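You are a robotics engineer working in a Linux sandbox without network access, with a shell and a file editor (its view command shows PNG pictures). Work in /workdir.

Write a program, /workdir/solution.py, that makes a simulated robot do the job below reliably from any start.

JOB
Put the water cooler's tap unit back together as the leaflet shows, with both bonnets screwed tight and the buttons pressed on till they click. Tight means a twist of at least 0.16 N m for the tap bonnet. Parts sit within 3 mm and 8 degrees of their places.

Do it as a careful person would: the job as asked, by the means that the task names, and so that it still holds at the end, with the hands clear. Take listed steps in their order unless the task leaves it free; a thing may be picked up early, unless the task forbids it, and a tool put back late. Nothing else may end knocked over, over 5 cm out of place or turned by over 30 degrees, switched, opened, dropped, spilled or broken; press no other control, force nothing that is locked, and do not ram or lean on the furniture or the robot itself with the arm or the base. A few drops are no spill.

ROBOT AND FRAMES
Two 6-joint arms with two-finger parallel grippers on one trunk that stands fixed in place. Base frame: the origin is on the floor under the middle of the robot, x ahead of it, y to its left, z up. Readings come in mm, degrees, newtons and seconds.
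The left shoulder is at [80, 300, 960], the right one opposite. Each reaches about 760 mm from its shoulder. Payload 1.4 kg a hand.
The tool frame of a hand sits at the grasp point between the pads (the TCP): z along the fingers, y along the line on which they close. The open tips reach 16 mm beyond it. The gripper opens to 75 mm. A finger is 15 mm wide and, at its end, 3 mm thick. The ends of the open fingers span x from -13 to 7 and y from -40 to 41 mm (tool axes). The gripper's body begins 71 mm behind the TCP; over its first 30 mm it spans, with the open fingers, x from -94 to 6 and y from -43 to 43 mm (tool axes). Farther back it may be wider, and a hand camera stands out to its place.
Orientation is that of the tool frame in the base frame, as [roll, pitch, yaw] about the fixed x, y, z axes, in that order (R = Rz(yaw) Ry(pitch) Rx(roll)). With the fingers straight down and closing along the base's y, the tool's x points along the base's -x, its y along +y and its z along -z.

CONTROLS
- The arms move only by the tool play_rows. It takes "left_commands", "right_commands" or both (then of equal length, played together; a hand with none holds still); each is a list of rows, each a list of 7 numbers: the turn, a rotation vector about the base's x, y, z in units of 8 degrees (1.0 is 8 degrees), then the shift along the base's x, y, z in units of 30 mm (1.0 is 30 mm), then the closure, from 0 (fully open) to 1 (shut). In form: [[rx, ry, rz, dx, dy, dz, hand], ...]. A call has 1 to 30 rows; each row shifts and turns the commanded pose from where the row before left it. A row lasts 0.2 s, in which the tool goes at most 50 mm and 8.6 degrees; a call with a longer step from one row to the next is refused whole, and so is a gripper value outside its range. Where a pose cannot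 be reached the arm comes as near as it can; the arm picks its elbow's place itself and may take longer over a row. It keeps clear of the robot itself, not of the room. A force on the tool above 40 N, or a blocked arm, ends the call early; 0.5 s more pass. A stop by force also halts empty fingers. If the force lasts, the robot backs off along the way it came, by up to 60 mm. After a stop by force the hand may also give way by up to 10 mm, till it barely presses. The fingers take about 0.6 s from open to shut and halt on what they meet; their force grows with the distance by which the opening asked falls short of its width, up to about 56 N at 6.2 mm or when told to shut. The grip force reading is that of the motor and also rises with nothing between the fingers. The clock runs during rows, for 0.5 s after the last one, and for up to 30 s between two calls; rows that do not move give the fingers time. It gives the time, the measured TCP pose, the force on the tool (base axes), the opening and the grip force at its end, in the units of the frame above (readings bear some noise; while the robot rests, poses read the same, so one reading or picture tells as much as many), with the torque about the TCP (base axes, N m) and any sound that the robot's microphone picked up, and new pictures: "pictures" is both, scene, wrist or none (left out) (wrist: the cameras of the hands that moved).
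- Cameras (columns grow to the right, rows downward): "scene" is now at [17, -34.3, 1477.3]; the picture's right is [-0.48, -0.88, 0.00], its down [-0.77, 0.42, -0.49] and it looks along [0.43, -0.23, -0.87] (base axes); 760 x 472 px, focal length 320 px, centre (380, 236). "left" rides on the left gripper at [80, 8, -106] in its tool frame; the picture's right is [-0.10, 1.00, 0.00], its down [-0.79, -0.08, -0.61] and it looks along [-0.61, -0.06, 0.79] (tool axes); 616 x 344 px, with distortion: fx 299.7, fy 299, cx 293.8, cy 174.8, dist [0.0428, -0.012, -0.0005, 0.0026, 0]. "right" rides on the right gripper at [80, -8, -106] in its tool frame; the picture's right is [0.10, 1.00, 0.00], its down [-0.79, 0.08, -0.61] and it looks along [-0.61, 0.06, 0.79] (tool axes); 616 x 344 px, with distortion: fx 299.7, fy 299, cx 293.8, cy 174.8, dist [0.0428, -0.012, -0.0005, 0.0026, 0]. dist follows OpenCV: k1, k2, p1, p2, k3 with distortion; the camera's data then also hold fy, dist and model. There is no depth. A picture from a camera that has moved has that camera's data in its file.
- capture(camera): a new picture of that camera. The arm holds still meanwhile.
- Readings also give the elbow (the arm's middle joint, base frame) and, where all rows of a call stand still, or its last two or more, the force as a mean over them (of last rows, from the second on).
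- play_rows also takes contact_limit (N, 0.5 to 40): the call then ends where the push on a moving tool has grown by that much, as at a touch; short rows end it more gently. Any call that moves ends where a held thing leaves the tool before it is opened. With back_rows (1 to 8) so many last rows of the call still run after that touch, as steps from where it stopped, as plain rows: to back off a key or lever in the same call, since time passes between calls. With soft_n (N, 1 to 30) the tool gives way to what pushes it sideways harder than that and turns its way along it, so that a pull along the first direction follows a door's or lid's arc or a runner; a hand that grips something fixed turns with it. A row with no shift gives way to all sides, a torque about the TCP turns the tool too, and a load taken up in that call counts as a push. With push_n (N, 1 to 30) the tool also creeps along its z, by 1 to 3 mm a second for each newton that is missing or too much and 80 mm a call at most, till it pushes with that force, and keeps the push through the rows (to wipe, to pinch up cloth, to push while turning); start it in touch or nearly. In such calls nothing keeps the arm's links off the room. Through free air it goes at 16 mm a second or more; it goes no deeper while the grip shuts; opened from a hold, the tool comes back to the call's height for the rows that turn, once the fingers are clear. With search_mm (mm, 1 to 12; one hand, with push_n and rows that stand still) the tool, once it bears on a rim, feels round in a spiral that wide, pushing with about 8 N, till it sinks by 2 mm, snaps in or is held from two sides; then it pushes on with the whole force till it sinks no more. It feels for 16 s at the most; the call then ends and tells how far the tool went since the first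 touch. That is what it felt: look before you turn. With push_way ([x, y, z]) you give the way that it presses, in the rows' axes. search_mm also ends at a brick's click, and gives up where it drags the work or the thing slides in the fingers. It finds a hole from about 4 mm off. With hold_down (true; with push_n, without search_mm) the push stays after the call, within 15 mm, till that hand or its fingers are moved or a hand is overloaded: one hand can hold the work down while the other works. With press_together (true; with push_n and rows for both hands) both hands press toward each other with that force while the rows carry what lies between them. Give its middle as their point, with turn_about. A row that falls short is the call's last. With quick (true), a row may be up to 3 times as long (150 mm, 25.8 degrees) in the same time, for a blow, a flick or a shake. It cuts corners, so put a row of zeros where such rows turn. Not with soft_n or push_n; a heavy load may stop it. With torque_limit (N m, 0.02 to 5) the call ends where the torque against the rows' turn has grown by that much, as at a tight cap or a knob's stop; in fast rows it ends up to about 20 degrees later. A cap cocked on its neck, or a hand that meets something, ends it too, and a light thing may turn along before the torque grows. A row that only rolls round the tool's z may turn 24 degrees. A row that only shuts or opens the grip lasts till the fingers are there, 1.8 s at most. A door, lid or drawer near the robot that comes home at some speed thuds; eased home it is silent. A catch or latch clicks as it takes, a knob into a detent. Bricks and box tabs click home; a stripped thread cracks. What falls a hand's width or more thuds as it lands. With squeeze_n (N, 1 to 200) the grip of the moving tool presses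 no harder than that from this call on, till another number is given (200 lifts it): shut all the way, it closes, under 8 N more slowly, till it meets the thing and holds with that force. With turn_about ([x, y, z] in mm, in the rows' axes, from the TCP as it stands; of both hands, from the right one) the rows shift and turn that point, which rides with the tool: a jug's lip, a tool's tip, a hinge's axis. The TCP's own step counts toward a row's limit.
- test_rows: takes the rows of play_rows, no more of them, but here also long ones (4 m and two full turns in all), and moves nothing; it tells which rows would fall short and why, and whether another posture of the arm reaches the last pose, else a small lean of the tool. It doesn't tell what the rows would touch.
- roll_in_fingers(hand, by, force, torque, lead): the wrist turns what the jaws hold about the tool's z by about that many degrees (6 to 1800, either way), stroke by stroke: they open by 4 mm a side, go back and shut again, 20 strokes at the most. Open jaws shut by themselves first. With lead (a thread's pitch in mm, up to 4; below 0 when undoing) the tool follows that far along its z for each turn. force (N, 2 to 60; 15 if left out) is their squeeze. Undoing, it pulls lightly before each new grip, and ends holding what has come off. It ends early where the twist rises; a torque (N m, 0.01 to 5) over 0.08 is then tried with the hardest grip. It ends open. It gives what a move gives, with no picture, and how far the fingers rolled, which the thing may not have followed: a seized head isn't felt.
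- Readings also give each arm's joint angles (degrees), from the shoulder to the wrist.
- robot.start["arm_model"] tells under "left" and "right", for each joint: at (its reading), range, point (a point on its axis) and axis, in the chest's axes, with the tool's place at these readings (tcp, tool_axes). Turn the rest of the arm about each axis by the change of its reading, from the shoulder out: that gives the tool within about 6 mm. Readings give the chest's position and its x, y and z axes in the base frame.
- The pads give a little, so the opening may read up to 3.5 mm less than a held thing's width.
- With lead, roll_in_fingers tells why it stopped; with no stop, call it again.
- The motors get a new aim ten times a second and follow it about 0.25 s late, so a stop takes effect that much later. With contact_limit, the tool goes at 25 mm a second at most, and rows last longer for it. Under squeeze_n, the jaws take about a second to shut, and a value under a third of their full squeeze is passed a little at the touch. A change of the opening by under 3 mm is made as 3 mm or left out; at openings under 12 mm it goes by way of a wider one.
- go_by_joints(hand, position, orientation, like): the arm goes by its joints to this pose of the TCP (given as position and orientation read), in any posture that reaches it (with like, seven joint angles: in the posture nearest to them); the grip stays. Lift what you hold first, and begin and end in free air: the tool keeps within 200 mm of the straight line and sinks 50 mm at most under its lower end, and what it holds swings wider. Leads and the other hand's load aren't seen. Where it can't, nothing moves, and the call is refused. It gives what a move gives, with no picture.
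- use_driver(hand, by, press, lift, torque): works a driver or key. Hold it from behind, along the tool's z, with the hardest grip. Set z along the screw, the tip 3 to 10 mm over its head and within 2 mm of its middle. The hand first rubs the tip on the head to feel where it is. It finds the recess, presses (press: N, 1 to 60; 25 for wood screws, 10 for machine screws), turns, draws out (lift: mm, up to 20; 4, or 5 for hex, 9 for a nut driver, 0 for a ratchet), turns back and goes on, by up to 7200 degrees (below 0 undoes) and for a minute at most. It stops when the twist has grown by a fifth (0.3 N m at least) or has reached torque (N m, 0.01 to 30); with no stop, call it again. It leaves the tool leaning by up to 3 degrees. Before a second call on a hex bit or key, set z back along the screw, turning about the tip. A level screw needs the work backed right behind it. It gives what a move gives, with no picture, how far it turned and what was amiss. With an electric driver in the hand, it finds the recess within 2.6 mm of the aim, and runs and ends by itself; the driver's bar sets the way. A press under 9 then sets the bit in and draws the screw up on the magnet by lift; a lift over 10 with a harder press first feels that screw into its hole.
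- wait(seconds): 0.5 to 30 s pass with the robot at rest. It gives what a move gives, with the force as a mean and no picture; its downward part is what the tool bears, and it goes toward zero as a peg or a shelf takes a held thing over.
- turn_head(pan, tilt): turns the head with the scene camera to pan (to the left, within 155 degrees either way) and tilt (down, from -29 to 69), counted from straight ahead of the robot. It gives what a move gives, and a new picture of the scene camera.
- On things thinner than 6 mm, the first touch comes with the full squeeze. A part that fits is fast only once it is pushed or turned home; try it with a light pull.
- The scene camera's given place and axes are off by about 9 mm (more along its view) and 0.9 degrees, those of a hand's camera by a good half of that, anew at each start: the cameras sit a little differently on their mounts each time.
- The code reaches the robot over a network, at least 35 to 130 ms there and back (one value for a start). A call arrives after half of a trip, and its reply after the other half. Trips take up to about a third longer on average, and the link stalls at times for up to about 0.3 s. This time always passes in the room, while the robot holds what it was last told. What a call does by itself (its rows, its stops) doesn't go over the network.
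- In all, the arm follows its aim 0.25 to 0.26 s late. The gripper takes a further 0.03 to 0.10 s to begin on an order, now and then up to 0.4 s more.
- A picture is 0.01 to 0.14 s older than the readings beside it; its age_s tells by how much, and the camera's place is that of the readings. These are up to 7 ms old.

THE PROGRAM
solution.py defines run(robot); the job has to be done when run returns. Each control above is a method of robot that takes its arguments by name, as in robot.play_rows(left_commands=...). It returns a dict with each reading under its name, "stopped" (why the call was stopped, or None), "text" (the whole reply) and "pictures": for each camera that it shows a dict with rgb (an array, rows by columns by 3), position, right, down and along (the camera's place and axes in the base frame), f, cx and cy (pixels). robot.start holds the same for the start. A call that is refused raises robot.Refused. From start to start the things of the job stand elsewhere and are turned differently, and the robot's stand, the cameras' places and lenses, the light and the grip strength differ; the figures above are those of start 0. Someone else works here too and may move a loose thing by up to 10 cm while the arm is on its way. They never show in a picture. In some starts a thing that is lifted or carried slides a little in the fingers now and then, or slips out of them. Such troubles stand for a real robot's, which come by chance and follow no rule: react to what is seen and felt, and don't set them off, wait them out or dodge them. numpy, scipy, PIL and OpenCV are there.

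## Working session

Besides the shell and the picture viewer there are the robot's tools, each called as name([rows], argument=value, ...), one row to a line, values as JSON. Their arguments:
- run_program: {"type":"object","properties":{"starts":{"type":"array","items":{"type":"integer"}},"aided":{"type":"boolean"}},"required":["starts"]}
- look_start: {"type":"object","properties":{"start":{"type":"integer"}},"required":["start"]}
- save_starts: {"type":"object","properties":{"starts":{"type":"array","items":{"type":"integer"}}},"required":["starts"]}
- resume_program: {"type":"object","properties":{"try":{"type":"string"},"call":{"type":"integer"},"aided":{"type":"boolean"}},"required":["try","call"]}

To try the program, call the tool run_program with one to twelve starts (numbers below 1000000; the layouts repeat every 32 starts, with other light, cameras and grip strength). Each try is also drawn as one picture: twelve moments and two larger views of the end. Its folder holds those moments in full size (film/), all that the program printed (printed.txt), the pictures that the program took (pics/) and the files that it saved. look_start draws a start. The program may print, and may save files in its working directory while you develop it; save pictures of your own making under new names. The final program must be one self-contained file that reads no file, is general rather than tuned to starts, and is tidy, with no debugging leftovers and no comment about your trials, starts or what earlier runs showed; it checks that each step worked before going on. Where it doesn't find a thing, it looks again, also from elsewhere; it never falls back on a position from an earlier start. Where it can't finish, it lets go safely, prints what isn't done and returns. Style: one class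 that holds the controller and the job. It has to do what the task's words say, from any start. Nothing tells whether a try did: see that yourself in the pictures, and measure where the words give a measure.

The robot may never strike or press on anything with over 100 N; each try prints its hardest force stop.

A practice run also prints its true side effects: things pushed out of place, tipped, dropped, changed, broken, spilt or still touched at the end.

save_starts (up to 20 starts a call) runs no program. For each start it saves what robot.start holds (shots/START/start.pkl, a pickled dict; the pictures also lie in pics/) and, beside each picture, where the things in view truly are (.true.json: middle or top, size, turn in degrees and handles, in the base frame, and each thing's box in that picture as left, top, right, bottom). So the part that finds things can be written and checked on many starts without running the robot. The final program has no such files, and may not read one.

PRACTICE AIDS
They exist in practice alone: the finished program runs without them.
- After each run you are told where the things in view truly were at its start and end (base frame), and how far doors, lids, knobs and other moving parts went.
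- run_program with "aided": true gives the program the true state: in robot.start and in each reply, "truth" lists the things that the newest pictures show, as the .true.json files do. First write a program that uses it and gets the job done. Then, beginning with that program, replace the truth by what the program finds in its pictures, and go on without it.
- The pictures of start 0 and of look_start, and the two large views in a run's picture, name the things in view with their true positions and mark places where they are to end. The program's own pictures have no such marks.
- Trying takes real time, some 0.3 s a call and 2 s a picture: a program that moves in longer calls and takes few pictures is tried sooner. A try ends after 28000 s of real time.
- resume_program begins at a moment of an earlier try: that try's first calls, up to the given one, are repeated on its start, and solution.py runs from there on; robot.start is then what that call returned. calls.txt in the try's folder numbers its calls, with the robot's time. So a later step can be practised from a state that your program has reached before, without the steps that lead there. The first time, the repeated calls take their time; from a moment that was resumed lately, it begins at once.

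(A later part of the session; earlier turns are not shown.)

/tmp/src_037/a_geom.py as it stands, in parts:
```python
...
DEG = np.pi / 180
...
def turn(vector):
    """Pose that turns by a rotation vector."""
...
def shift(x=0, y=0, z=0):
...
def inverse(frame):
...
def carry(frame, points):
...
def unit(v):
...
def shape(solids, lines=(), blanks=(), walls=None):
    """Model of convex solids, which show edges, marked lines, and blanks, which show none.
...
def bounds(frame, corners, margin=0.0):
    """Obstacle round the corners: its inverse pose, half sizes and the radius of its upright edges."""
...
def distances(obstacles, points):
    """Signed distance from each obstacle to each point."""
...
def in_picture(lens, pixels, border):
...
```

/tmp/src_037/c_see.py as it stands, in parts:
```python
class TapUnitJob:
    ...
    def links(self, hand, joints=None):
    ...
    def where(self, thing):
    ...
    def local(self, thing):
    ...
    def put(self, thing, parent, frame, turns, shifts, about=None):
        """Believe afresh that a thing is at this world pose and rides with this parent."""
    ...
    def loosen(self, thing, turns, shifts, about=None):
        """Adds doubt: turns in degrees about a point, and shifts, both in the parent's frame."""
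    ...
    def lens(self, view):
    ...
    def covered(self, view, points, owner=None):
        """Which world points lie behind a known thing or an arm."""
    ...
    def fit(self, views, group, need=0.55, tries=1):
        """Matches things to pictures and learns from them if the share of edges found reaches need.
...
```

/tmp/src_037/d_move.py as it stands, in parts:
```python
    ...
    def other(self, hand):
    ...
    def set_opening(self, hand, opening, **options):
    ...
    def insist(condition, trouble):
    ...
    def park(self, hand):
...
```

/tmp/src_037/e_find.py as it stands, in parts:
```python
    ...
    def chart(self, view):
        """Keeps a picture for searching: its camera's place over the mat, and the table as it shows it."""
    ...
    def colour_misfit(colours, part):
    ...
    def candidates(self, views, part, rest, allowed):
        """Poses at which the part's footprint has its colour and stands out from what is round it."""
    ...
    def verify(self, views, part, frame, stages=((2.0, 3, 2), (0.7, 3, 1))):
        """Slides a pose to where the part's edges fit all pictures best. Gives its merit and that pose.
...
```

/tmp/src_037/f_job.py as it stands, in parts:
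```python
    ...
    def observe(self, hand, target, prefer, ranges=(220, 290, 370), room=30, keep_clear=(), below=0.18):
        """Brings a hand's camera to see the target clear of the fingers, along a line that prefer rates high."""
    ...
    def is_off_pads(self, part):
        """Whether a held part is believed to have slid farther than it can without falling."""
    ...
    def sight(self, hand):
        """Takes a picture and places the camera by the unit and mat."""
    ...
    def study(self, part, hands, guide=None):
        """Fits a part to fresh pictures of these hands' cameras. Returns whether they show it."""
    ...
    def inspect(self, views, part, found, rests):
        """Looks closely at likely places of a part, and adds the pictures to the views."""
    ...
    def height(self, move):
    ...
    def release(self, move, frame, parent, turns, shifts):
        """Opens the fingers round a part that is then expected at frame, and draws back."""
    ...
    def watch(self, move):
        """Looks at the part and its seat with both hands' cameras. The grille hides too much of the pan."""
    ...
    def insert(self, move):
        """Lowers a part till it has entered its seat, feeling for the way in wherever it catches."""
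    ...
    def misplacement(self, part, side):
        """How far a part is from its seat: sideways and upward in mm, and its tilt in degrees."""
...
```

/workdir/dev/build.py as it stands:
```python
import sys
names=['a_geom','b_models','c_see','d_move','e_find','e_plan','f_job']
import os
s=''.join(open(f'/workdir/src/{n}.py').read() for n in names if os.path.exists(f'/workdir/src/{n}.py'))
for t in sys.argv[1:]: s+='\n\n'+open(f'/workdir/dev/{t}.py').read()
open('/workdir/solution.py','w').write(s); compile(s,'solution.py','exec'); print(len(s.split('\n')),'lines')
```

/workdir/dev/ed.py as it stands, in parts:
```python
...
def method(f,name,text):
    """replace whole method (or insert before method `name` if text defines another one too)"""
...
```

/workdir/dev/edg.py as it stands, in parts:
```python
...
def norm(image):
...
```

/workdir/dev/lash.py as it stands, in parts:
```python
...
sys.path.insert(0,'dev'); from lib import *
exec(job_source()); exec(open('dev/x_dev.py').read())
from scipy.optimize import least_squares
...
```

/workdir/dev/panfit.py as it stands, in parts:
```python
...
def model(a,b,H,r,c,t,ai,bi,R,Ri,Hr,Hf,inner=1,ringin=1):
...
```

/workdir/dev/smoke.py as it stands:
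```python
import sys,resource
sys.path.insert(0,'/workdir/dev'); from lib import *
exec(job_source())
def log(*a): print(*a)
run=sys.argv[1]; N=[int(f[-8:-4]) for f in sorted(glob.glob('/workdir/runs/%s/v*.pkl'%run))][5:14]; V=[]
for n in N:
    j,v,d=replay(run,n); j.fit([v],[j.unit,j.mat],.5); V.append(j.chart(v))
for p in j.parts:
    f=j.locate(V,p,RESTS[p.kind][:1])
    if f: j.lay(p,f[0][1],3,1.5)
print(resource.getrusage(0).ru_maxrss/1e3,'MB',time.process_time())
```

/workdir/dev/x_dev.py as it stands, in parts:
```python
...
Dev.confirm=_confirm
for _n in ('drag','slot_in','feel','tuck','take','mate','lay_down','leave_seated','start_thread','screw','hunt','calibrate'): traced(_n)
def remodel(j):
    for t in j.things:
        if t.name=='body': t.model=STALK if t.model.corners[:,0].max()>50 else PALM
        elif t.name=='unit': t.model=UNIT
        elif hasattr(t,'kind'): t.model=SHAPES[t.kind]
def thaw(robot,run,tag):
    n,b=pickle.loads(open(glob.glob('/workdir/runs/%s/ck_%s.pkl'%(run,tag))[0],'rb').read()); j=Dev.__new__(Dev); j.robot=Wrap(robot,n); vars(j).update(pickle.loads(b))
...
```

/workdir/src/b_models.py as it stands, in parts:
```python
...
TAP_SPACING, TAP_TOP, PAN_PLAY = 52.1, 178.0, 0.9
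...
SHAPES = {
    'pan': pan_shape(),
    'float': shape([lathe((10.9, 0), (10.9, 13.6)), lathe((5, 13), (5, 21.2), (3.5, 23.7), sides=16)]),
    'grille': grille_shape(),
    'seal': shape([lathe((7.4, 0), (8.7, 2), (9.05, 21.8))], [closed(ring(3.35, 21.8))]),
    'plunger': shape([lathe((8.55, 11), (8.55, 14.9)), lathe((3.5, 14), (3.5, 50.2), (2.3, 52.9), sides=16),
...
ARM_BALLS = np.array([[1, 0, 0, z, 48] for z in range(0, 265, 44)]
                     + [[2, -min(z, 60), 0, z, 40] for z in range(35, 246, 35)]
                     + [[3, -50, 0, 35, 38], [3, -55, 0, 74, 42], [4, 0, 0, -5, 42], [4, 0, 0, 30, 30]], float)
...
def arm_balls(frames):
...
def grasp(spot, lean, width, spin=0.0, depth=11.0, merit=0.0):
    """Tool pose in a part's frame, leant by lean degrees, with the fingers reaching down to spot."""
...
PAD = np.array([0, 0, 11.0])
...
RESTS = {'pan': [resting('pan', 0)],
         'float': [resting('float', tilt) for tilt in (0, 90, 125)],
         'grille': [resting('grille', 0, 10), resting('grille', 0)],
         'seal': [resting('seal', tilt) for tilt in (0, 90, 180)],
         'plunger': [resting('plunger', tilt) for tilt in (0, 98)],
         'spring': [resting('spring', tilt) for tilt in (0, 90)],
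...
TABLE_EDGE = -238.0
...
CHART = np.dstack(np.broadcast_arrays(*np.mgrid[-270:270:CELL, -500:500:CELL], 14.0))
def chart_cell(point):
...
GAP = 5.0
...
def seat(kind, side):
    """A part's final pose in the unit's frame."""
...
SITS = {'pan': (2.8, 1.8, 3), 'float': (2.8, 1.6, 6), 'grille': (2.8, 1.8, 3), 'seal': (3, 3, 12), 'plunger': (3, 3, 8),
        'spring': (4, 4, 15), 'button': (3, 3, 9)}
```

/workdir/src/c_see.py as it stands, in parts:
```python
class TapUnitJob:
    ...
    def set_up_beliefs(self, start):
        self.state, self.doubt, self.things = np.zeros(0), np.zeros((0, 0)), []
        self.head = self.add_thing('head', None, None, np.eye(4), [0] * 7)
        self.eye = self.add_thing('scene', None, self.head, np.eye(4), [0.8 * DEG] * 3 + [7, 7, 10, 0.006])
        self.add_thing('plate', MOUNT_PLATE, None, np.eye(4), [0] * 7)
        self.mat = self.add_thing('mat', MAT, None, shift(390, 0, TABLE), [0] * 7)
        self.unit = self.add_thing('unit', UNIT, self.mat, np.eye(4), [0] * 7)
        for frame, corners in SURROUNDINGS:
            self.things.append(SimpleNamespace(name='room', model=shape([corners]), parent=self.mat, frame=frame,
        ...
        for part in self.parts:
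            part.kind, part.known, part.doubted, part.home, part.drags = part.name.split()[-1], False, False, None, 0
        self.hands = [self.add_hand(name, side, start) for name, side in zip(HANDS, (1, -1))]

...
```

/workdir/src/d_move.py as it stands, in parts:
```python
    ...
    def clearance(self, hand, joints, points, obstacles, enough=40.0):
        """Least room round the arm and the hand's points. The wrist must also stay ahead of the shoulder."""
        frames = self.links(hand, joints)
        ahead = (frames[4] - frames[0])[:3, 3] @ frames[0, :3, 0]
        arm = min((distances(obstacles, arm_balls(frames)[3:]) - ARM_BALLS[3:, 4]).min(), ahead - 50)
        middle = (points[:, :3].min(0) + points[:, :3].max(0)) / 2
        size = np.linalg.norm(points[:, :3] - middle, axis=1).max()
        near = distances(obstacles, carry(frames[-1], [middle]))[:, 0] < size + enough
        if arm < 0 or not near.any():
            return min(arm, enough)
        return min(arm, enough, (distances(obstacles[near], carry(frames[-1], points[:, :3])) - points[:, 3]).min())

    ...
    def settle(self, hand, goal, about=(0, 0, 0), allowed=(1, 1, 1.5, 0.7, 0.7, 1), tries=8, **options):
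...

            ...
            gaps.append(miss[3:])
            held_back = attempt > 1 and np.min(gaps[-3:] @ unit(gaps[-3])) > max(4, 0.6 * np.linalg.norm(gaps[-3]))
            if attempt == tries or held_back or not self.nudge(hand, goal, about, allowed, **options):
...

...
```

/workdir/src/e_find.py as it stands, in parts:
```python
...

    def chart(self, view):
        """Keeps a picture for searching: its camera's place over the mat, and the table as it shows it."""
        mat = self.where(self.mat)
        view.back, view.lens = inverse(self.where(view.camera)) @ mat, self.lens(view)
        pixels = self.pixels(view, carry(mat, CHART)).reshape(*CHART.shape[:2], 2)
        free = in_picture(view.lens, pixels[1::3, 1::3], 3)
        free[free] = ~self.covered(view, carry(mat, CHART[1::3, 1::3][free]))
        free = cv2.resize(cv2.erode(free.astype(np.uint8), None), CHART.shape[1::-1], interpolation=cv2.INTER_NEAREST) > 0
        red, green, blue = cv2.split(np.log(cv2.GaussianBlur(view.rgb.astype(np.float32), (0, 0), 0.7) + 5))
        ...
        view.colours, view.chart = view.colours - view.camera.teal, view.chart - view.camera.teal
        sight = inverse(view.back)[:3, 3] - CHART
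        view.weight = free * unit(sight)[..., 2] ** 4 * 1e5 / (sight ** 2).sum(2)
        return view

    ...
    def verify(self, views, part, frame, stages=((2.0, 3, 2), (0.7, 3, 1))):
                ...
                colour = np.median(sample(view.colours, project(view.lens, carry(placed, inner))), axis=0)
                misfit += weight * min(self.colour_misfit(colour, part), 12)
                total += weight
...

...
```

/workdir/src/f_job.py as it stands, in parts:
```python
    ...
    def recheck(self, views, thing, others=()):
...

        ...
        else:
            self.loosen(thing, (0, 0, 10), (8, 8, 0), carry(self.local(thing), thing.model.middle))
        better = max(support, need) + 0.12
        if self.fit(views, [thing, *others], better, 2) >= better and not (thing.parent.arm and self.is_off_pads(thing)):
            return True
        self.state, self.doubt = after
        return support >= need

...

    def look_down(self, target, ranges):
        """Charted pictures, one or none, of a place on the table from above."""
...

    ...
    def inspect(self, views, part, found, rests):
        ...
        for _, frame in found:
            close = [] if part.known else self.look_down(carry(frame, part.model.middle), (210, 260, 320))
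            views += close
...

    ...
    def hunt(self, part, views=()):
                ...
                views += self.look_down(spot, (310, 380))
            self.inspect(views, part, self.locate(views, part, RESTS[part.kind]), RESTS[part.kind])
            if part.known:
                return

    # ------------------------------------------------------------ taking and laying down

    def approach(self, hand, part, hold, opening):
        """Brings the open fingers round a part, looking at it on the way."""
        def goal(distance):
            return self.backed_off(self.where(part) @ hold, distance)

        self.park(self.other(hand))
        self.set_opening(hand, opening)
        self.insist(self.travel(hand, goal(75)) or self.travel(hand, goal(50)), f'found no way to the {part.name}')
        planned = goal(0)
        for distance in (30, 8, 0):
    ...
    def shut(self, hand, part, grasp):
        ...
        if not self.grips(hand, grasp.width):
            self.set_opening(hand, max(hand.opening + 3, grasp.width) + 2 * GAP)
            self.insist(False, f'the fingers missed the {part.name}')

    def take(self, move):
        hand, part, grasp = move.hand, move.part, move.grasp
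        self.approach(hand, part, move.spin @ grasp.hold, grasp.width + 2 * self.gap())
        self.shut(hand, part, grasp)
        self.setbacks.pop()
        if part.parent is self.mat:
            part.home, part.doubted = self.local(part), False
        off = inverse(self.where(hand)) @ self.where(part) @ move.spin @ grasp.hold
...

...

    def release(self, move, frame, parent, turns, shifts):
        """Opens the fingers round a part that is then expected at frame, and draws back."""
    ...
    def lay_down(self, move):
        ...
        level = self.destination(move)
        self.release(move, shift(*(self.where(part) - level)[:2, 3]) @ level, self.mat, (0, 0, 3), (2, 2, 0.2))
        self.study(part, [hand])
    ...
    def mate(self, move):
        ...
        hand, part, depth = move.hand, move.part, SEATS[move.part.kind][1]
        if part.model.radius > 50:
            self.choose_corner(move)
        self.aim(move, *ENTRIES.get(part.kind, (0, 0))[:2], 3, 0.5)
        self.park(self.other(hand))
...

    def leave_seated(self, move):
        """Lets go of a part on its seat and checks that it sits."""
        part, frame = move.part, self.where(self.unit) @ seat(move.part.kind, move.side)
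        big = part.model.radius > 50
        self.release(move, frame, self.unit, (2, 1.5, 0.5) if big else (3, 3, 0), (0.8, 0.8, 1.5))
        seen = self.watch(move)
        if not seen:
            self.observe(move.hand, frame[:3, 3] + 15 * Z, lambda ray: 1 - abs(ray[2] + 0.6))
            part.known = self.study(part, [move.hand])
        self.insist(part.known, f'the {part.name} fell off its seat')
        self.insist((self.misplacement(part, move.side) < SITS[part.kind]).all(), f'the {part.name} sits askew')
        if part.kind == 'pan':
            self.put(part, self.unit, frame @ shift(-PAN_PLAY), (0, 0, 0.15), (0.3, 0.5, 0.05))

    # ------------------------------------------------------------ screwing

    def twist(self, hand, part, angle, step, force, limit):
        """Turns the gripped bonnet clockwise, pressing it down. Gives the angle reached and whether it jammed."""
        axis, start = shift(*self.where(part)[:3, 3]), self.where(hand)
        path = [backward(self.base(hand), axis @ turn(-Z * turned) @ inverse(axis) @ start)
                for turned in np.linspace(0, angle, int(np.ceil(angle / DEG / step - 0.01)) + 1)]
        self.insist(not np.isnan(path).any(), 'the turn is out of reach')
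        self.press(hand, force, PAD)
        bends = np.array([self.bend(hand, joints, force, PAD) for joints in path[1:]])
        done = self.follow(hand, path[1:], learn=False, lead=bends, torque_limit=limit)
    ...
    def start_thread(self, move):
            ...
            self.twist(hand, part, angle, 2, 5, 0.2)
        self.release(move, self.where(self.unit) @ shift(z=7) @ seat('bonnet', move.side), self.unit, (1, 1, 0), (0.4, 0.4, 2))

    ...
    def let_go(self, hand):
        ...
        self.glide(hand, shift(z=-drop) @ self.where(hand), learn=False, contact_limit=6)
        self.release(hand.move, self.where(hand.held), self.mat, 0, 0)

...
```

```bash
cd /workdir && grep -n "spring" runs/034_start97/dev.txt | sed -E 's/ +/ /g' | cut -c1-170 | sed -n 3,60p
```

```text
19: locate 11 spring [(2.1, [532.0, 279.0, 749.0]), (0.7, [576.0, 194.0, 749.0])]
804: CHECKPOINT spring1 call 2133 t 4244.8 cpu 677
805: PLAN spring 1 left grasp 5 lean 42 rating 20.5 to [ 0. 52.1 192. ] [0. 0. 1.] 1s
807: #2136 L un93 sp61 spring@mat [ 39.4 199. 0.2] ax[0. 0.] y0.2 d[ 0.6 -0.2 0.8] t0
809: #2139 L un95 sp69 spring@mat [ 39.3 199.3 0.2] ax[0. 0.] y0.2 d[0.4 0.1 0.8] t0
811: #2142 L un93 sp67 spring@mat [ 39.3 199.2 0.1] ax[0. 0.] y0.3 d[0.4 0. 0.6] t0
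813: #2151 L un90 sp76 spring@left [ 31.2 197.3 49.4] ax[-1.1 0.4] y0.2 d[ 1.2 0.2 -1. ] t0
815: DROP ('spring', 1) 7 of 51 [ 44.5 183.5 94. ]
817: TROUBLE #2157 the spring slipped out
819: locate 4 spring [(2.1, [536.0, 263.0, 749.0]), (1.0, [258.0, 465.0, 746.0])]
820: confirm True ['0.87', '0.87', '0.76', '0.73', '0.61', '0.61'] spring@mat [ 43.8 184. 0.2] ax[0. 0.] y-0.1 d[-0.1 -0.1 0.8] t0
821: PLAN spring 1 left grasp 5 lean 42 rating 20.5 to [ 0. 52.1 192. ] [0. 0. 1.] 1s
823: #2172 L un91 sp73 spring@mat [ 43.9 183.8 0.2] ax[0. 0.] y-1.4 d[-0. -0.4 0.7] t0
824: #2174 L un98 sp72 spring@mat [ 43.7 183.9 0.2] ax[0. 0.] y-2.2 d[-0.2 -0.2 0.7] t0
825: #2176 L un94 sp57 sp76 spring@mat [ 42.7 183.7 0.1] ax[0. 0.] y-5.8 d[-1.2 -0.5 0.6] t0
827: #2184 L un92 sp81 spring@left [ 34.1 184.4 49.9] ax[-1.5 -1.1] y-5.1 d[ 0.1 0.2 -0.5] t1
829: #2187 L un81 sp94 spring@left [ -1.3 53.9 253. ] ax[ 0. -0.] y-30.0 d[ 1.2 0.9 -0.5] t1
830: #2191 L un81 pl83 sp89 R un72 un80 pl87 sp48 spring@left [ -0.8 52.8 233.3] ax[-0. 0.] y-29.9 d[ 1.7 -0.1 -0.1] t1
831: #2193 L un83 pl77 sp92 R un80 pl84 sp52 spring@left [ -0.9 52.8 233.3] ax[-0.1 0.1] y-29.9 d[ 1.6 -0.2 -0.1] t1
841: #2205 L un80 pl86 sp83 R un75 pl88 sp55 spring@left [ -0.1 53.7 192.2] ax[ 3.3 -1.5] y-29.8 d[ 1. -0.5 -0.3] t5
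842: HOME spring behind [0.6 0.4] above [-0.1 -0.1] plunger@unit [ 0.2 52.8 177. ] ax[-0.6 0.5] y0.0 d[ 0.5 0. -0.5] t1
844: #2209 L un87 pl92 sp69 R un72 un81 pl85 sp54 spring@unit [ 0. 52.7 192.3] ax[-0.2 4. ] y0.0 d[0.6 0.3 0.8] t0
845: INSTALLED spring 1
846: CHECKPOINT spring-1 call 2209 t 4375.7 cpu 688
847: PLAN spring -1 right grasp 5 lean 42 rating 24.3 to [ -0. -52.1 192. ] [0. 0. 1.] 1s
849: #2214 R un98 sp82 spring@mat [ 41.8 -262. 0.2] ax[0. 0.] y0.2 d[-0.5 -0.2 0.7] t0
851: #2217 R un88 sp75 spring@mat [ 41.9 -262. 0.1] ax[0. 0.] y0.4 d[-0.4 -0.1 0.7] t0
852: #2219 R un93 sp68 spring@mat [ 42.1 -261.9 0.1] ax[0. 0.] y0.5 d[-0.1 -0. 0.7] t0
854: #2227 R un95 sp84 spring@right [ 31.1 -264. 48.6] ax[0.8 0.6] y10.5 d[-0. -0.1 0.1] t0
856: #2230 R un91 sp84 spring@right [ -1.4 -53. 251.2] ax[0.1 0.6] y40.2 d[ 0.1 -0.9 0.7] t1
857: #2235 L un74 un80 sp38 R un86 sp89 spring@right [ -0.9 -52.1 236.8] ax[0.3 0.6] y40.0 d[ 0.6 -1. 0.3] t1
868: #2248 L un81 sp75 R un87 sp69 spring@right [ -0.4 -53.3 187.7] ax[1.4 2.4] y40.2 d[0.3 0. 0.2] t1
869: HOME spring behind [-0.3 -0.3] above [-4.6 -4.5] 
872: #2252 L un75 sp11 sp21 R un87 sp40 sp50 UNSEEN spring@unit [ 0. -52.1 192. ] ax[0. 0.] y0.0 d[ 0.5 -105.1 0.5] t0
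873: #2255 R un88 sp31 sp49 spring@unit [ -0.6 -50.2 198. ] ax[1.4 4.5] y-0.1 d[ 0.1 -102.5 6.5] t0
874: TROUBLE #2255 the spring sits askew
875: PLAN spring -1 left grasp 5 lean 42 rating 24.3 to [ 0. -52.1 192. ] [0. 0. 1.] 1s
877: #2260 L un80 sp30 sp64 spring@unit [ 1.4 -47.9 205.5] ax[2.2 7.9] y0.1 d[ 2.3 -99.8 13.9] t0
879: #2264 L un77 sp34 sp57 spring@unit [ 0.4 -47. 198.1] ax[-2.4 4.4] y0.3 d[ 0.6 -99.4 6.6] t0
881: #2268 L un82 sp46 sp49 spring@unit [ 0. -46.9 198.3] ax[-2.7 4.8] y0.3 d[ 0.1 -99.1 6.8] t0
883: TROUBLE #2274 the fingers missed the spring
884: PLAN spring -1 right grasp 5 lean 42 rating 24.1 to [ 0. -52.1 192. ] [0. 0. 1.] 1s
886: #2279 R un94 sp39 sp45 spring@unit [ -2. -45.6 199. ] ax[-2. 4.5] y0.6 d[ -1.7 -97.9 7.5] t0
888: #2282 R un87 sp39 sp71 spring@unit [ -9.6 -42.5 190.9] ax[-0.2 -2.5] y0.5 d[ -9.1 -95.9 -0.6] t0
889: TROUBLE #2282 the spring has moved
890: PLAN spring -1 left grasp 5 lean 42 rating 24.2 to [ 0. -52.1 192. ] [0. 0. 1.] 1s
892: #2286 L un85 sp27 sp43 UNSEEN spring@unit [ -9.6 -42.5 190.9] ax[-0.2 -2.5] y0.5 d[ -9.1 -95.9 -0.6] t0
894: #2290 L un86 sp40 sp57 spring@unit [-15.3 -46.2 177.6] ax[-1.4 1.9] y0.3 d[-14.9 -98.9 -13.9] t0
895: TROUBLE #2290 the spring has moved
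896: PLAN spring -1 left grasp 4 lean 35 rating 23.9 to [ 0. -52.1 192. ] [0. 0. 1.] 1s
898: #2295 L un90 sp44 sp41 spring@unit [-13.1 -48.4 175.7] ax[-0.4 0.8] y0.2 d[ -12.6 -101.3 -15.8] t0
900: #2299 L un83 sp31 sp56 spring@unit [-14.6 -53.7 182.4] ax[-6. 0.8] y0.6 d[ -15. -106.6 -9.1] t0
902: #2304 L un81 sp48 sp52 spring@unit [-15. -53.6 182.9] ax[-7.3 1.4] y0.6 d[ -15.6 -106.4 -8.6] t0
904: TROUBLE #2309 the fingers missed the spring
905: PLAN spring -1 right grasp 5 lean 42 rating 24.0 to [ 0. -52.1 192. ] [0. 0. 1.] 1s
907: #2314 R un93 sp42 sp53 spring@unit [-14. -54.1 182.5] ax[-7.4 1.6] y0.5 d[ -14.5 -106.8 -9. ] t0
908: #2316 R un87 sp50 sp60 spring@unit [-13.8 -54.1 182.5] ax[-7.6 1.6] y0.4 d[ -14.4 -106.9 -9.1] t0
909: #2318 R un86 sp16 sp67 spring@unit [-12.5 -58.9 185. ] ax[-2.8 -2.3] y0.2 d[ -12.4 -112.3 -6.5] t0
```

```bash
cd /workdir && export OMP_NUM_THREADS=1 OPENBLAS_NUM_THREADS=1 && python3 - <<'E'
import sys; sys.path.insert(0,'dev'); from ed import *
# 1: loads stay over the table
sub('d_move','''        """Least room round the arm and the hand's points. The wrist must also stay ahead of the shoulder."""
        frames = self.links(hand, joints)
        ahead = (frames[4] - frames[0])[:3, 3] @ frames[0, :3, 0]
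        arm = min((distances(obstacles, arm_balls(frames)[3:]) - ARM_BALLS[3:, 4]).min(), ahead - 50)
''','''        """Least room round the arm and the hand's points.

        The wrist must also stay ahead of the shoulder, and a load over the table.
        """
        frames = self.links(hand, joints)
        ahead = (frames[4] - frames[0])[:3, 3] @ frames[0, :3, 0]
        arm = min((distances(obstacles, arm_balls(frames)[3:]) - ARM_BALLS[3:, 4]).min(), ahead - 50)
        if hand.held:
            arm = min(arm, max(frames[-1, 0, 3] - self.local(self.mat)[0, 3] - TABLE_EDGE - 18, 8))
''')
sub('d_move',"np.min(gaps[-3:] @ unit(gaps[-3]))","np.dot(gaps[-3:], unit(gaps[-3])).min()")
# floors
sub('e_find','''    def chart(self, view):
        """Keeps a picture for searching: its camera's place over the mat, and the table as it shows it."""
        mat = self.where(self.mat)
        view.back, view.lens = inverse(self.where(view.camera)) @ mat, self.lens(view)
        pixels = self.pixels(view, carry(mat, CHART)).reshape(*CHART.shape[:2], 2)
        free = in_picture(view.lens, pixels[1::3, 1::3], 3)
        free[free] = ~self.covered(view, carry(mat, CHART[1::3, 1::3][free]))
''','''    def chart(self, view, floor=0):
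        """Keeps a picture for searching: its camera's place over the mat, and what it shows at a floor's height."""
        mat, cells = self.where(self.mat), CHART + floor * Z
        view.back, view.lens, view.floor = inverse(self.where(view.camera)) @ mat, self.lens(view), floor
        pixels = self.pixels(view, carry(mat, cells)).reshape(*CHART.shape[:2], 2)
        free = in_picture(view.lens, pixels[1::3, 1::3], 3)
        free[free] = ~self.covered(view, carry(mat, cells[1::3, 1::3][free]))
''')
sub('e_find',"sight = inverse(view.back)[:3, 3] - CHART\n","sight = inverse(view.back)[:3, 3] - cells\n")
sub('e_find',"min(self.colour_misfit(colour, part), 12)","min(self.colour_misfit(colour, part), 12 if len(views) > 1 else 30)")
method('e_find','locate','''
    def search_area(self, floor):
        """Cells of the chart where a lost part may lie: on the free table, or on a higher floor in the drip tray."""
        coarse = CHART[::2, ::2].reshape(-1, 3)
        if floor:
            allowed = (np.abs(carry(inverse(self.local(self.unit)), coarse))[:, :2] < (40, 90)).all(1)
        else:
            taken = np.array([bounds(inverse(self.where(self.mat)) @ self.where(thing), piece.corners)
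                              for thing in self.things if thing.known for piece in thing.model.pieces])
            allowed = (coarse[:, 0] > TABLE_EDGE) & np.all([distances(box[None], coarse)[0] > 5 for box in taken], axis=0)
        return allowed.reshape(CHART[::2, ::2].shape[:2]).repeat(2, 0).repeat(2, 1)

    def locate(self, views, part, rests):
        """Looks for a part in charted pictures. Gives the two likeliest poses, each after its merit."""
        part.known, floor = False, views[0].floor
        allowed = self.search_area(floor)
        found = [self.verify(views, part, frame) for rest in rests for frame in self.candidates(views, part, rest, allowed)]
        if max((merit for merit, _ in found), default=0) < 1.6 and part.model.radius < 30:
            tiles = CHART[8::17, 8::17][cv2.dilate(allowed.astype(np.uint8), None, iterations=8)[8::17, 8::17] > 0]
            likely = [carry(frame, part.model.middle) for _, frame in sorted(found, key=lambda match: -match[0])[:6]]
            for rest in rests if floor else rests[:1]:
                lying = abs(rest[2, 2]) < 0.9
                for (x, y, _), yaw in product(likely if lying and not floor else tiles, range(0, 360, 30 if lying else 360)):
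                    rough = self.verify(views, part, shift(x, y) @ turn(Z * yaw * DEG) @ rest, ((2.5, 7, 2),))[1]
                    found.append(self.verify(views, part, rough, ((0.8, 3, 1),)))
        best = []
        for merit, frame in sorted(found, key=lambda match: -match[0]):
            middle = carry(frame, part.model.middle)
            cell, misses = chart_cell(middle), sum(np.linalg.norm(middle - miss) < 12 for miss in part.misses)
            if allowed[cell] and merit > 0.45 and misses < 3 and len(best) < 2:
                best.append((merit, self.where(self.mat) @ frame))
                cv2.circle(allowed.view(np.uint8), (int(cell[1]), int(cell[0])), 15, 0, -1)
        return best
''')
sub('e_find','''        if part.model.radius > 50:
            self.loosen(part, (6, 6, 0), (0, 0, 4))
''','''        if part.kind == 'grille' or view.floor:
            self.loosen(part, (6, 6, 0), (0, 0, 4 if part.kind == 'grille' else 2))
''')
sub('c_see',"""            part.kind, part.known, part.doubted, part.home, part.drags = part.name.split()[-1], False, False, None, 0
""","""            part.kind, part.known, part.doubted = part.name.split()[-1], False, False
            part.home, part.drags, part.misses = None, 0, []
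""")
sub('f_job','''        else:
            self.loosen(thing, (0, 0, 10), (8, 8, 0), carry(self.local(thing), thing.model.middle))
        better = max(support, need) + 0.12
        if self.fit(views, [thing, *others], better, 2) >= better and not (thing.parent.arm and self.is_off_pads(thing)):
            return True
''','''        else:
            tilt = 2.5 * (thing.model.radius > 50)
            self.loosen(thing, (tilt, tilt, 10), (8, 8, tilt), carry(self.local(thing), thing.model.middle))
        better = max(support, need) + 0.12
        if self.fit(views, [thing, *others], better, 2) >= better and (thing is self.unit or self.is_plausible(thing)):
            return True
''')
method('f_job','is_off_pads','''
    def is_plausible(self, part):
        """Whether a part can be where it is believed: between the pads, near its seat, or above the table."""
        if part.parent is self.mat:
            return carry(self.local(part), part.model.corners)[:, 2].min() > -2.5
        if part.parent is self.unit:
            return np.hypot(*self.state[part.states[3:5]]) < 7
        return np.linalg.norm(carry(self.local(part) @ part.parent.move.grasp.hold, PAD) - PAD) < 4 + part.model.radius / 5
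''')
method('f_job','look_down','''
    def look_down(self, target, ranges, floor=0):
        """Charted pictures, one or none, of a place from above."""
        for hand in sorted(self.hands, key=lambda hand: -hand.side * target[1]):
            self.park(self.other(hand))
            if not hand.held and self.observe(hand, target, lambda ray: ray[2] ** 2, ranges):
                return [self.chart(self.sight(hand), floor)]
        return []
''')
sub('f_job',"self.look_down(carry(frame, part.model.middle), (210, 260, 320))","self.look_down(carry(frame, part.model.middle), (210, 260, 320), views[0].floor)")
sub('f_job','''            self.inspect(views, part, self.locate(views, part, RESTS[part.kind]), RESTS[part.kind])
            if part.known:
                return
''','''            self.inspect(views, part, self.locate(views, part, RESTS[part.kind]), RESTS[part.kind])
            if not part.known and first == 3 and ('pan', 0) in self.placed:
                self.search_tray(part)
            if part.known:
                return

    def search_tray(self, part):
        """Looks for a part that has fallen into the pan or onto the grille."""
        floor, views = 40 if ('grille', 0) in self.placed else 14.2, []
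        for y in (-50, 50):
            views += self.look_down(carry(self.where(self.unit), [0, y, floor + 14]), (240, 310), floor)
        rests = [shift(z=floor) @ rest for rest in RESTS[part.kind]]
        if views:
            self.inspect(views, part, self.locate(views, part, rests), rests)
''')
sub('f_job','''            self.set_opening(hand, max(hand.opening + 3, grasp.width) + 2 * GAP)
            self.insist(False, f'the fingers missed the {part.name}')
''','''            self.set_opening(hand, max(hand.opening + 3, grasp.width) + 2 * GAP)
            part.misses.append(carry(self.local(part), part.model.middle))
            part.known = len(part.misses) < 2 or any(part is seated for seated in self.placed.values())
            self.insist(False, f'the fingers missed the {part.name}')
''')
sub('f_job',"""        self.setbacks.pop()
""","""        self.setbacks.pop()
        part.misses.clear()
""")
method('f_job','leave_seated','''
    def leave_seated(self, move):
        """Lets go of a part on its seat and checks that it sits, in doubt also from elsewhere."""
        part = move.part

        def expected():
            turns = (2, 1.5, 0.5) if part.model.radius > 50 else (3, 3, 0)
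            return self.unit, self.where(self.unit) @ seat(part.kind, move.side), turns, (0.8, 0.8, 1.5)

        def sits():
            return (self.misplacement(part, move.side) < SITS[part.kind]).all()

        self.release(move, *expected())
        seen = self.watch(move)
        for hand in self.hands:
            if not (seen and sits()) and self.observe(hand, self.middle(part), lambda ray: 1 - abs(ray[2] + 0.6)):
                self.put(part, *expected())
                seen = self.study(part, self.hands)
        part.known = seen
        self.insist(seen, f'the {part.name} fell off its seat')
        self.insist(sits(), f'the {part.name} sits askew')
        if part.kind == 'pan':
            self.put(part, self.unit, expected()[1] @ shift(-PAN_PLAY), (0, 0, 0.15), (0.3, 0.5, 0.05))
''')
sub('f_job','''    def release(self, move, frame, parent, turns, shifts):''','''    def release(self, move, parent, frame, turns, shifts):''')
sub('f_job',"self.release(move, shift(*(self.where(part) - level)[:2, 3]) @ level, self.mat,","self.release(move, self.mat, shift(*(self.where(part) - level)[:2, 3]) @ level,")
sub('f_job',"self.release(move, self.where(self.unit) @ shift(z=7) @ seat('bonnet', move.side), self.unit,","self.release(move, self.unit, self.where(self.unit) @ shift(z=7) @ seat('bonnet', move.side),")
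sub('f_job',"self.release(hand.move, self.where(hand.held), self.mat, 0, 0)","self.release(hand.move, self.mat, self.where(hand.held), 0, 0)")
sub('dev/x_dev',"            s.n+=1\n","            s.n+=1\n            if s.n>4200: raise TimeoutError('too many calls')\n")
sub('dev/x_dev',"        elif hasattr(t,'kind'): t.model=SHAPES[t.kind]\n","        elif hasattr(t,'kind'): t.model=SHAPES[t.kind]; t.misses=getattr(t,'misses',[])\n")
E
python3 dev/smoke.py 031_start71 | cut -c1-120
```

```text
locate 9 blue button [(2.9, [314.0, 239.0, 748.0]), (0.5, [471.0, 341.0, 748.0])]
locate 9 seal [(2.5, [282.0, 137.0, 751.0]), (2.2, [258.0, -328.0, 751.0])]
locate 9 seal [(2.2, [258.0, -328.0, 751.0]), (0.8, [306.0, -383.0, 751.0])]
locate 9 float [(2.1, [305.0, -386.0, 752.0])]
locate 9 grille [(2.3, [235.0, -126.0, 754.0]), (0.7, [238.0, -184.0, 754.0])]
locate 9 pan [(2.2, [208.0, 63.0, 752.0]), (0.7, [177.0, -144.0, 752.0])]
locate 9 bonnet [(2.8, [390.0, 301.0, 757.0]), (1.7, [527.0, -268.0, 757.0])]
locate 9 bonnet [(1.7, [527.0, -268.0, 757.0]), (0.9, [183.0, -135.0, 757.0])]
locate 9 plunger [(2.7, [284.0, 65.0, 766.0]), (2.6, [472.0, -153.0, 766.0])]
locate 9 plunger [(2.6, [472.0, -153.0, 766.0]), (1.6, [420.0, -279.0, 766.0])]
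locate 9 grey button [(2.5, [424.0, -279.0, 748.0]), (0.8, [449.0, 371.0, 748.0])]
locate 9 spring [(2.8, [381.0, -350.0, 749.0]), (2.0, [308.0, 2.0, 749.0])]
locate 9 spring [(2.0, [308.0, 2.0, 749.0])]
343.988 MB 10.662043057
```

```bash
cd /workdir; python3 dev/build.py x_dev x_run
```

```text
2305 lines
```

run_program(starts=[12,14,16,19,20], aided=true)

```text
start 12: the program ran to its end; ended at 2044 s after 1313 calls; force stops 0; side effects: none; picture: runs/038_start12/film.png
truly, at the start (base frame, mm): tap seal middle [352.0, 262.0, 751.0], turned -58.0 degrees; tap plunger middle [378.0, 205.0, 766.0], turned -60.0 degrees; tap spring middle [410.0, 165.0, 748.0], turned -139.0 degrees; tap seal middle [222.0, 79.0, 751.0], turned 140.0 degrees; tap plunger middle [559.0, -329.0, 766.0], turned -161.0 degrees; tap spring middle [514.0, -365.0, 748.0], turned 128.0 degrees; drip pan middle [304.0, 102.0, 752.0], turned -84.0 degrees; drip float middle [360.0, -199.0, 752.0], turned -93.0 degrees; drip grille middle [282.0, -123.0, 755.0], turned -89.0 degrees; tap bonnet middle [423.0, 267.0, 757.0], turned -152.0 degrees; blue tap button middle [249.0, 290.0, 748.0], turned -85.0 degrees; tap bonnet middle [387.0, -404.0, 757.0], turned 88.0 degrees; grey tap button middle [433.0, -277.0, 748.0], turned -100.0 degrees; cooler tap unit middle [460.0, -20.0, 829.0], turned -90.0 degrees; tap unit leaflet middle [644.0, -20.0, 973.0], turned -90.0 degrees; yellow plug middle [289.0, 477.0, 745.0], turned -90.0 degrees
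truly, at the end (base frame, mm): tap plunger middle [439.0, 30.0, 943.0], turned -85.0 degrees; tap plunger middle [442.0, -74.0, 943.0], turned -132.0 degrees; drip pan middle [440.0, -23.0, 764.0], turned -88.0 degrees; drip grille middle [441.0, -23.0, 775.0], turned -88.0 degrees; tap bonnet middle [439.0, 30.0, 932.0], turned 155.0 degrees; blue tap button middle [439.0, 30.0, 970.0], turned -121.0 degrees; tap bonnet middle [442.0, -74.0, 932.0], turned 95.0 degrees; grey tap button middle [442.0, -74.0, 970.0], turned -69.0 degrees; cup tube middle [308.0, -515.0, 805.0], turned -90.0 degrees; cup tube middle [452.0, -515.0, 805.0], turned -90.0 degrees; yellow plug middle [289.0, 477.0, 745.0], turned -90.0 degrees; yellow plug middle [289.0, 573.0, 745.0], turned -90.0 degrees; green plug middle [287.0, 637.0, 745.0], turned -90.0 degrees; yellow lead middle [168.0, 525.0, 743.0]; top plate middle [295.0, -800.0, 761.0], turned -90.0 degrees; cup collector base middle [460.0, -800.0, 824.0], turned -90.0 degrees
Trouble: the pan has moved
Trouble: the pan has moved
The tap unit is assembled.
calls 1313 cpu 139

start 14: the program ran to its end; ended at 2011 s after 1300 calls; force stops 0; side effects: none; picture: runs/038_start14/film.png
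truly, at the start (base frame, mm): tap seal middle [449.0, 138.0, 751.0], turned -89.0 degrees; tap plunger middle [419.0, 309.0, 766.0], turned -50.0 degrees; tap spring middle [319.0, -66.0, 748.0], turned 122.0 degrees; tap seal middle [575.0, -213.0, 751.0], turned -71.0 degrees; tap plunger middle [466.0, -281.0, 766.0], turned 23.0 degrees; tap spring middle [444.0, -126.0, 748.0], turned 11.0 degrees; drip pan middle [383.0, 124.0, 752.0], turned 97.0 degrees; drip float middle [485.0, -209.0, 752.0], turned 148.0 degrees; drip grille middle [385.0, -125.0, 755.0], turned -90.0 degrees; tap bonnet middle [567.0, 162.0, 757.0], turned -148.0 degrees; blue tap button middle [457.0, 61.0, 748.0], turned 12.0 degrees; tap bonnet middle [384.0, -362.0, 757.0], turned -141.0 degrees; grey tap button middle [596.0, -271.0, 748.0], turned -40.0 degrees; cup tube middle [408.0, -515.0, 805.0], turned -90.0 degrees; cup tube middle [552.0, -515.0, 805.0], turned -90.0 degrees; cooler tap unit middle [560.0, -20.0, 829.0], turned -90.0 degrees
truly, at the end (base frame, mm): tap plunger middle [539.0, 31.0, 943.0], turned -82.0 degrees; tap plunger middle [542.0, -73.0, 943.0], turned 54.0 degrees; drip pan middle [540.0, -22.0, 764.0], turned 91.0 degrees; drip grille middle [539.0, -22.0, 775.0], turned 91.0 degrees; tap bonnet middle [542.0, -73.0, 932.0], turned 173.0 degrees; blue tap button middle [539.0, 31.0, 970.0], turned 14.0 degrees; tap bonnet middle [540.0, 31.0, 932.0], turned -129.0 degrees; grey tap button middle [542.0, -73.0, 970.0], turned 10.0 degrees; cup tube middle [408.0, -515.0, 805.0], turned -90.0 degrees; yellow lead middle [268.0, 525.0, 743.0]; yellow plug middle [389.0, 477.0, 745.0], turned -90.0 degrees; yellow plug middle [389.0, 573.0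, 745.0], turned -90.0 degrees; green plug middle [386.0, 637.0, 745.0], turned -90.0 degrees; cup tube middle [552.0, -515.0, 805.0], turned -90.0 degrees; top plate middle [395.0, -800.0, 761.0], turned -90.0 degrees
Trouble: the seal has moved
Trouble: the seal has moved
The tap unit is assembled.
calls 1300 cpu 150

start 16: the program ran to its end; ended at 2109 s after 1221 calls; force stops 0; side effects: none; picture: runs/038_start16/film.png
truly, at the start (base frame, mm): tap seal middle [608.0, 248.0, 751.0], turned 120.0 degrees; tap plunger middle [499.0, 174.0, 766.0], turned -90.0 degrees; tap spring middle [536.0, 317.0, 748.0], turned -121.0 degrees; tap seal middle [453.0, -424.0, 751.0], turned 68.0 degrees; tap plunger middle [616.0, -259.0, 766.0], turned 51.0 degrees; tap spring middle [489.0, -214.0, 748.0], turned 42.0 degrees; drip pan middle [346.0, 105.0, 752.0], turned 100.0 degrees; drip float middle [514.0, -325.0, 752.0], turned -108.0 degrees; drip grille middle [385.0, -125.0, 755.0], turned -90.0 degrees; tap bonnet middle [588.0, 166.0, 757.0], turned -114.0 degrees; blue tap button middle [456.0, -106.0, 748.0], turned 63.0 degrees; tap bonnet middle [612.0, -396.0, 757.0], turned -174.0 degrees; grey tap button middle [444.0, -253.0, 748.0], turned -105.0 degrees; cup tube middle [408.0, -515.0, 805.0], turned -90.0 degrees; yellow lead middle [268.0, 525.0, 743.0]; yellow plug middle [389.0, 477.0, 745.0], turned -90.0 degrees
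truly, at the end (base frame, mm): tap plunger middle [541.0, 31.0, 943.0], turned -100.0 degrees; tap plunger middle [542.0, -73.0, 943.0], turned 79.0 degrees; drip pan middle [541.0, -21.0, 764.0], turned 91.0 degrees; drip grille middle [541.0, -21.0, 775.0], turned 91.0 degrees; tap bonnet middle [541.0, 31.0, 932.0], turned -28.0 degrees; blue tap button middle [541.0, 31.0, 970.0], turned 94.0 degrees; tap bonnet middle [543.0, -73.0, 932.0], turned 141.0 degrees; grey tap button middle [542.0, -73.0, 970.0], turned -86.0 degrees; cup tube middle [408.0, -515.0, 805.0], turned -90.0 degrees; yellow lead middle [268.0, 525.0, 743.0]; yellow plug middle [389.0, 477.0, 745.0], turned -90.0 degrees; yellow plug middle [389.0, 573.0, 745.0], turned -90.0 degrees; green plug middle [387.0, 637.0, 745.0], turned -90.0 degrees; cup tube middle [552.0, -515.0, 805.0], turned -90.0 degrees; top plate middle [395.0, -800.0, 761.0], turned -90.0 degrees
Trouble: the bonnet has moved
Trouble: the bonnet has moved
Trouble: the blue button slipped out
The tap unit is assembled.
calls 1221 cpu 140

start 19: the program ran to its end; ended at 2001 s after 775 calls; force stops 0; side effects: none; picture: runs/038_start19/film.png
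truly, at the start (base frame, mm): tap seal middle [281.0, 261.0, 751.0], turned 62.0 degrees; tap plunger middle [396.0, 195.0, 766.0], turned -128.0 degrees; tap spring middle [427.0, -149.0, 748.0], turned 22.0 degrees; tap seal middle [415.0, -362.0, 751.0], turned -81.0 degrees; tap plunger middle [410.0, -201.0, 747.0], turned -165.0 degrees; tap spring middle [327.0, -178.0, 748.0], turned -71.0 degrees; drip pan middle [242.0, 136.0, 752.0], turned -20.0 degrees; drip float middle [240.0, 3.0, 752.0], turned -60.0 degrees; drip grille middle [235.0, -125.0, 755.0], turned -90.0 degrees; tap bonnet middle [386.0, 316.0, 757.0], turned 65.0 degrees; blue tap button middle [411.0, 141.0, 748.0], turned -1.0 degrees; tap bonnet middle [323.0, -388.0, 757.0], turned -108.0 degrees; grey tap button middle [466.0, -241.0, 748.0], turned 126.0 degrees; cooler tap unit middle [410.0, -20.0, 829.0], turned -90.0 degrees; tap unit leaflet middle [594.0, -20.0, 973.0], turned -90.0 degrees; yellow plug middle [239.0, 477.0, 745.0], turned -90.0 degrees
truly, at the end (base frame, mm): tap seal middle [281.0, 261.0, 751.0], turned 62.0 degrees; tap plunger middle [396.0, 195.0, 766.0], turned -128.0 degrees; tap spring middle [427.0, -149.0, 748.0], turned 22.0 degrees; tap seal middle [415.0, -362.0, 751.0], turned -81.0 degrees; tap plunger middle [410.0, -201.0, 747.0], turned -165.0 degrees; tap spring middle [327.0, -178.0, 748.0], turned -71.0 degrees; drip pan middle [403.0, -20.0, 767.0], turned 90.0 degrees; drip float middle [240.0, 3.0, 752.0], turned -60.0 degrees; drip grille middle [235.0, -125.0, 755.0], turned -90.0 degrees; tap bonnet middle [386.0, 316.0, 757.0], turned 65.0 degrees; blue tap button middle [411.0, 141.0, 748.0], turned -1.0 degrees; tap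 bonnet middle [323.0, -388.0, 757.0], turned -108.0 degrees; grey tap button middle [466.0, -241.0, 748.0], turned 126.0 degrees; cup tube middle [258.0, -515.0, 805.0], turned -90.0 degrees; cup tube middle [402.0, -515.0, 805.0], turned -90.0 degrees; yellow plug middle [239.0, 477.0, 745.0], turned -90.0 degrees
Trouble: the pan slipped out
Trouble: the fingers missed the pan
Trouble: the fingers missed the pan
Trouble: the fingers missed the pan
Trouble: the pan has moved
Trouble: the pan is not to be seen
Trouble: the pan has moved
Trouble: the pan has moved
Trouble: the fingers missed the pan
Trouble: the pan is not to be seen
Trouble: the fingers missed the pan
Trouble: the fingers missed the pan
Trouble: the pan is not to be seen
Trouble: the pan is not to be seen
Not done: pan, float, grille, seal, seal, plunger, plunger, spring, spring, bonnet, bonnet, blue button, grey button
calls 775 cpu 277

start 20: the program ran to its end; ended at 2215 s after 1466 calls; force stops 0; side effects: none; picture: runs/038_start20/film.png
truly, at the start (base frame, mm): tap seal middle [250.0, 359.0, 751.0], turned -89.0 degrees; tap plunger middle [511.0, 329.0, 766.0], turned 29.0 degrees; tap spring middle [313.0, 397.0, 748.0], turned -170.0 degrees; tap seal middle [364.0, -65.0, 751.0], turned 123.0 degrees; tap plunger middle [229.0, -104.0, 766.0], turned -120.0 degrees; tap spring middle [484.0, -92.0, 748.0], turned 11.0 degrees; drip pan middle [321.0, 211.0, 752.0], turned -90.0 degrees; drip float middle [391.0, -293.0, 752.0], turned -39.0 degrees; drip grille middle [285.0, -25.0, 755.0], turned -90.0 degrees; tap bonnet middle [434.0, 291.0, 757.0], turned -80.0 degrees; blue tap button middle [317.0, 341.0, 748.0], turned 84.0 degrees; tap bonnet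 middle [343.0, -186.0, 757.0], turned 49.0 degrees; grey tap button middle [243.0, -158.0, 748.0], turned 126.0 degrees; cup tube middle [452.0, -415.0, 805.0], turned -90.0 degrees; cup tube middle [308.0, -415.0, 805.0], turned -90.0 degrees; cooler tap unit middle [460.0, 80.0, 829.0], turned -90.0 degrees
truly, at the end (base frame, mm): tap plunger middle [442.0, 27.0, 943.0], turned -54.0 degrees; drip pan middle [441.0, 79.0, 764.0], turned -89.0 degrees; drip grille middle [440.0, 78.0, 775.0], turned -89.0 degrees; tap bonnet middle [440.0, 131.0, 932.0], turned 119.0 degrees; blue tap button middle [440.0, 130.0, 970.0], turned -3.0 degrees; tap bonnet middle [442.0, 27.0, 932.0], turned 174.0 degrees; grey tap button middle [442.0, 27.0, 970.0], turned 168.0 degrees; cup tube middle [308.0, -415.0, 805.0], turned -90.0 degrees; cup tube middle [452.0, -415.0, 805.0], turned -90.0 degrees; yellow plug middle [289.0, 577.0, 745.0], turned -90.0 degrees; yellow plug middle [289.0, 673.0, 745.0], turned -90.0 degrees; yellow lead middle [168.0, 625.0, 743.0]; top plate middle [295.0, -700.0, 761.0], turned -90.0 degrees; green plug middle [287.0, 737.0, 745.0], turned -90.0 degrees; cup collector base middle [460.0, -700.0, 824.0], turned -90.0 degrees; cup collector leaflet middle [644.0, -700.0, 973.0], turned -90.0 degrees
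Trouble: the pan did not go home
Trouble: the hand did not reach the seal
Trouble: the hand did not reach the spring
The tap unit is assembled.
calls 1466 cpu 171
```

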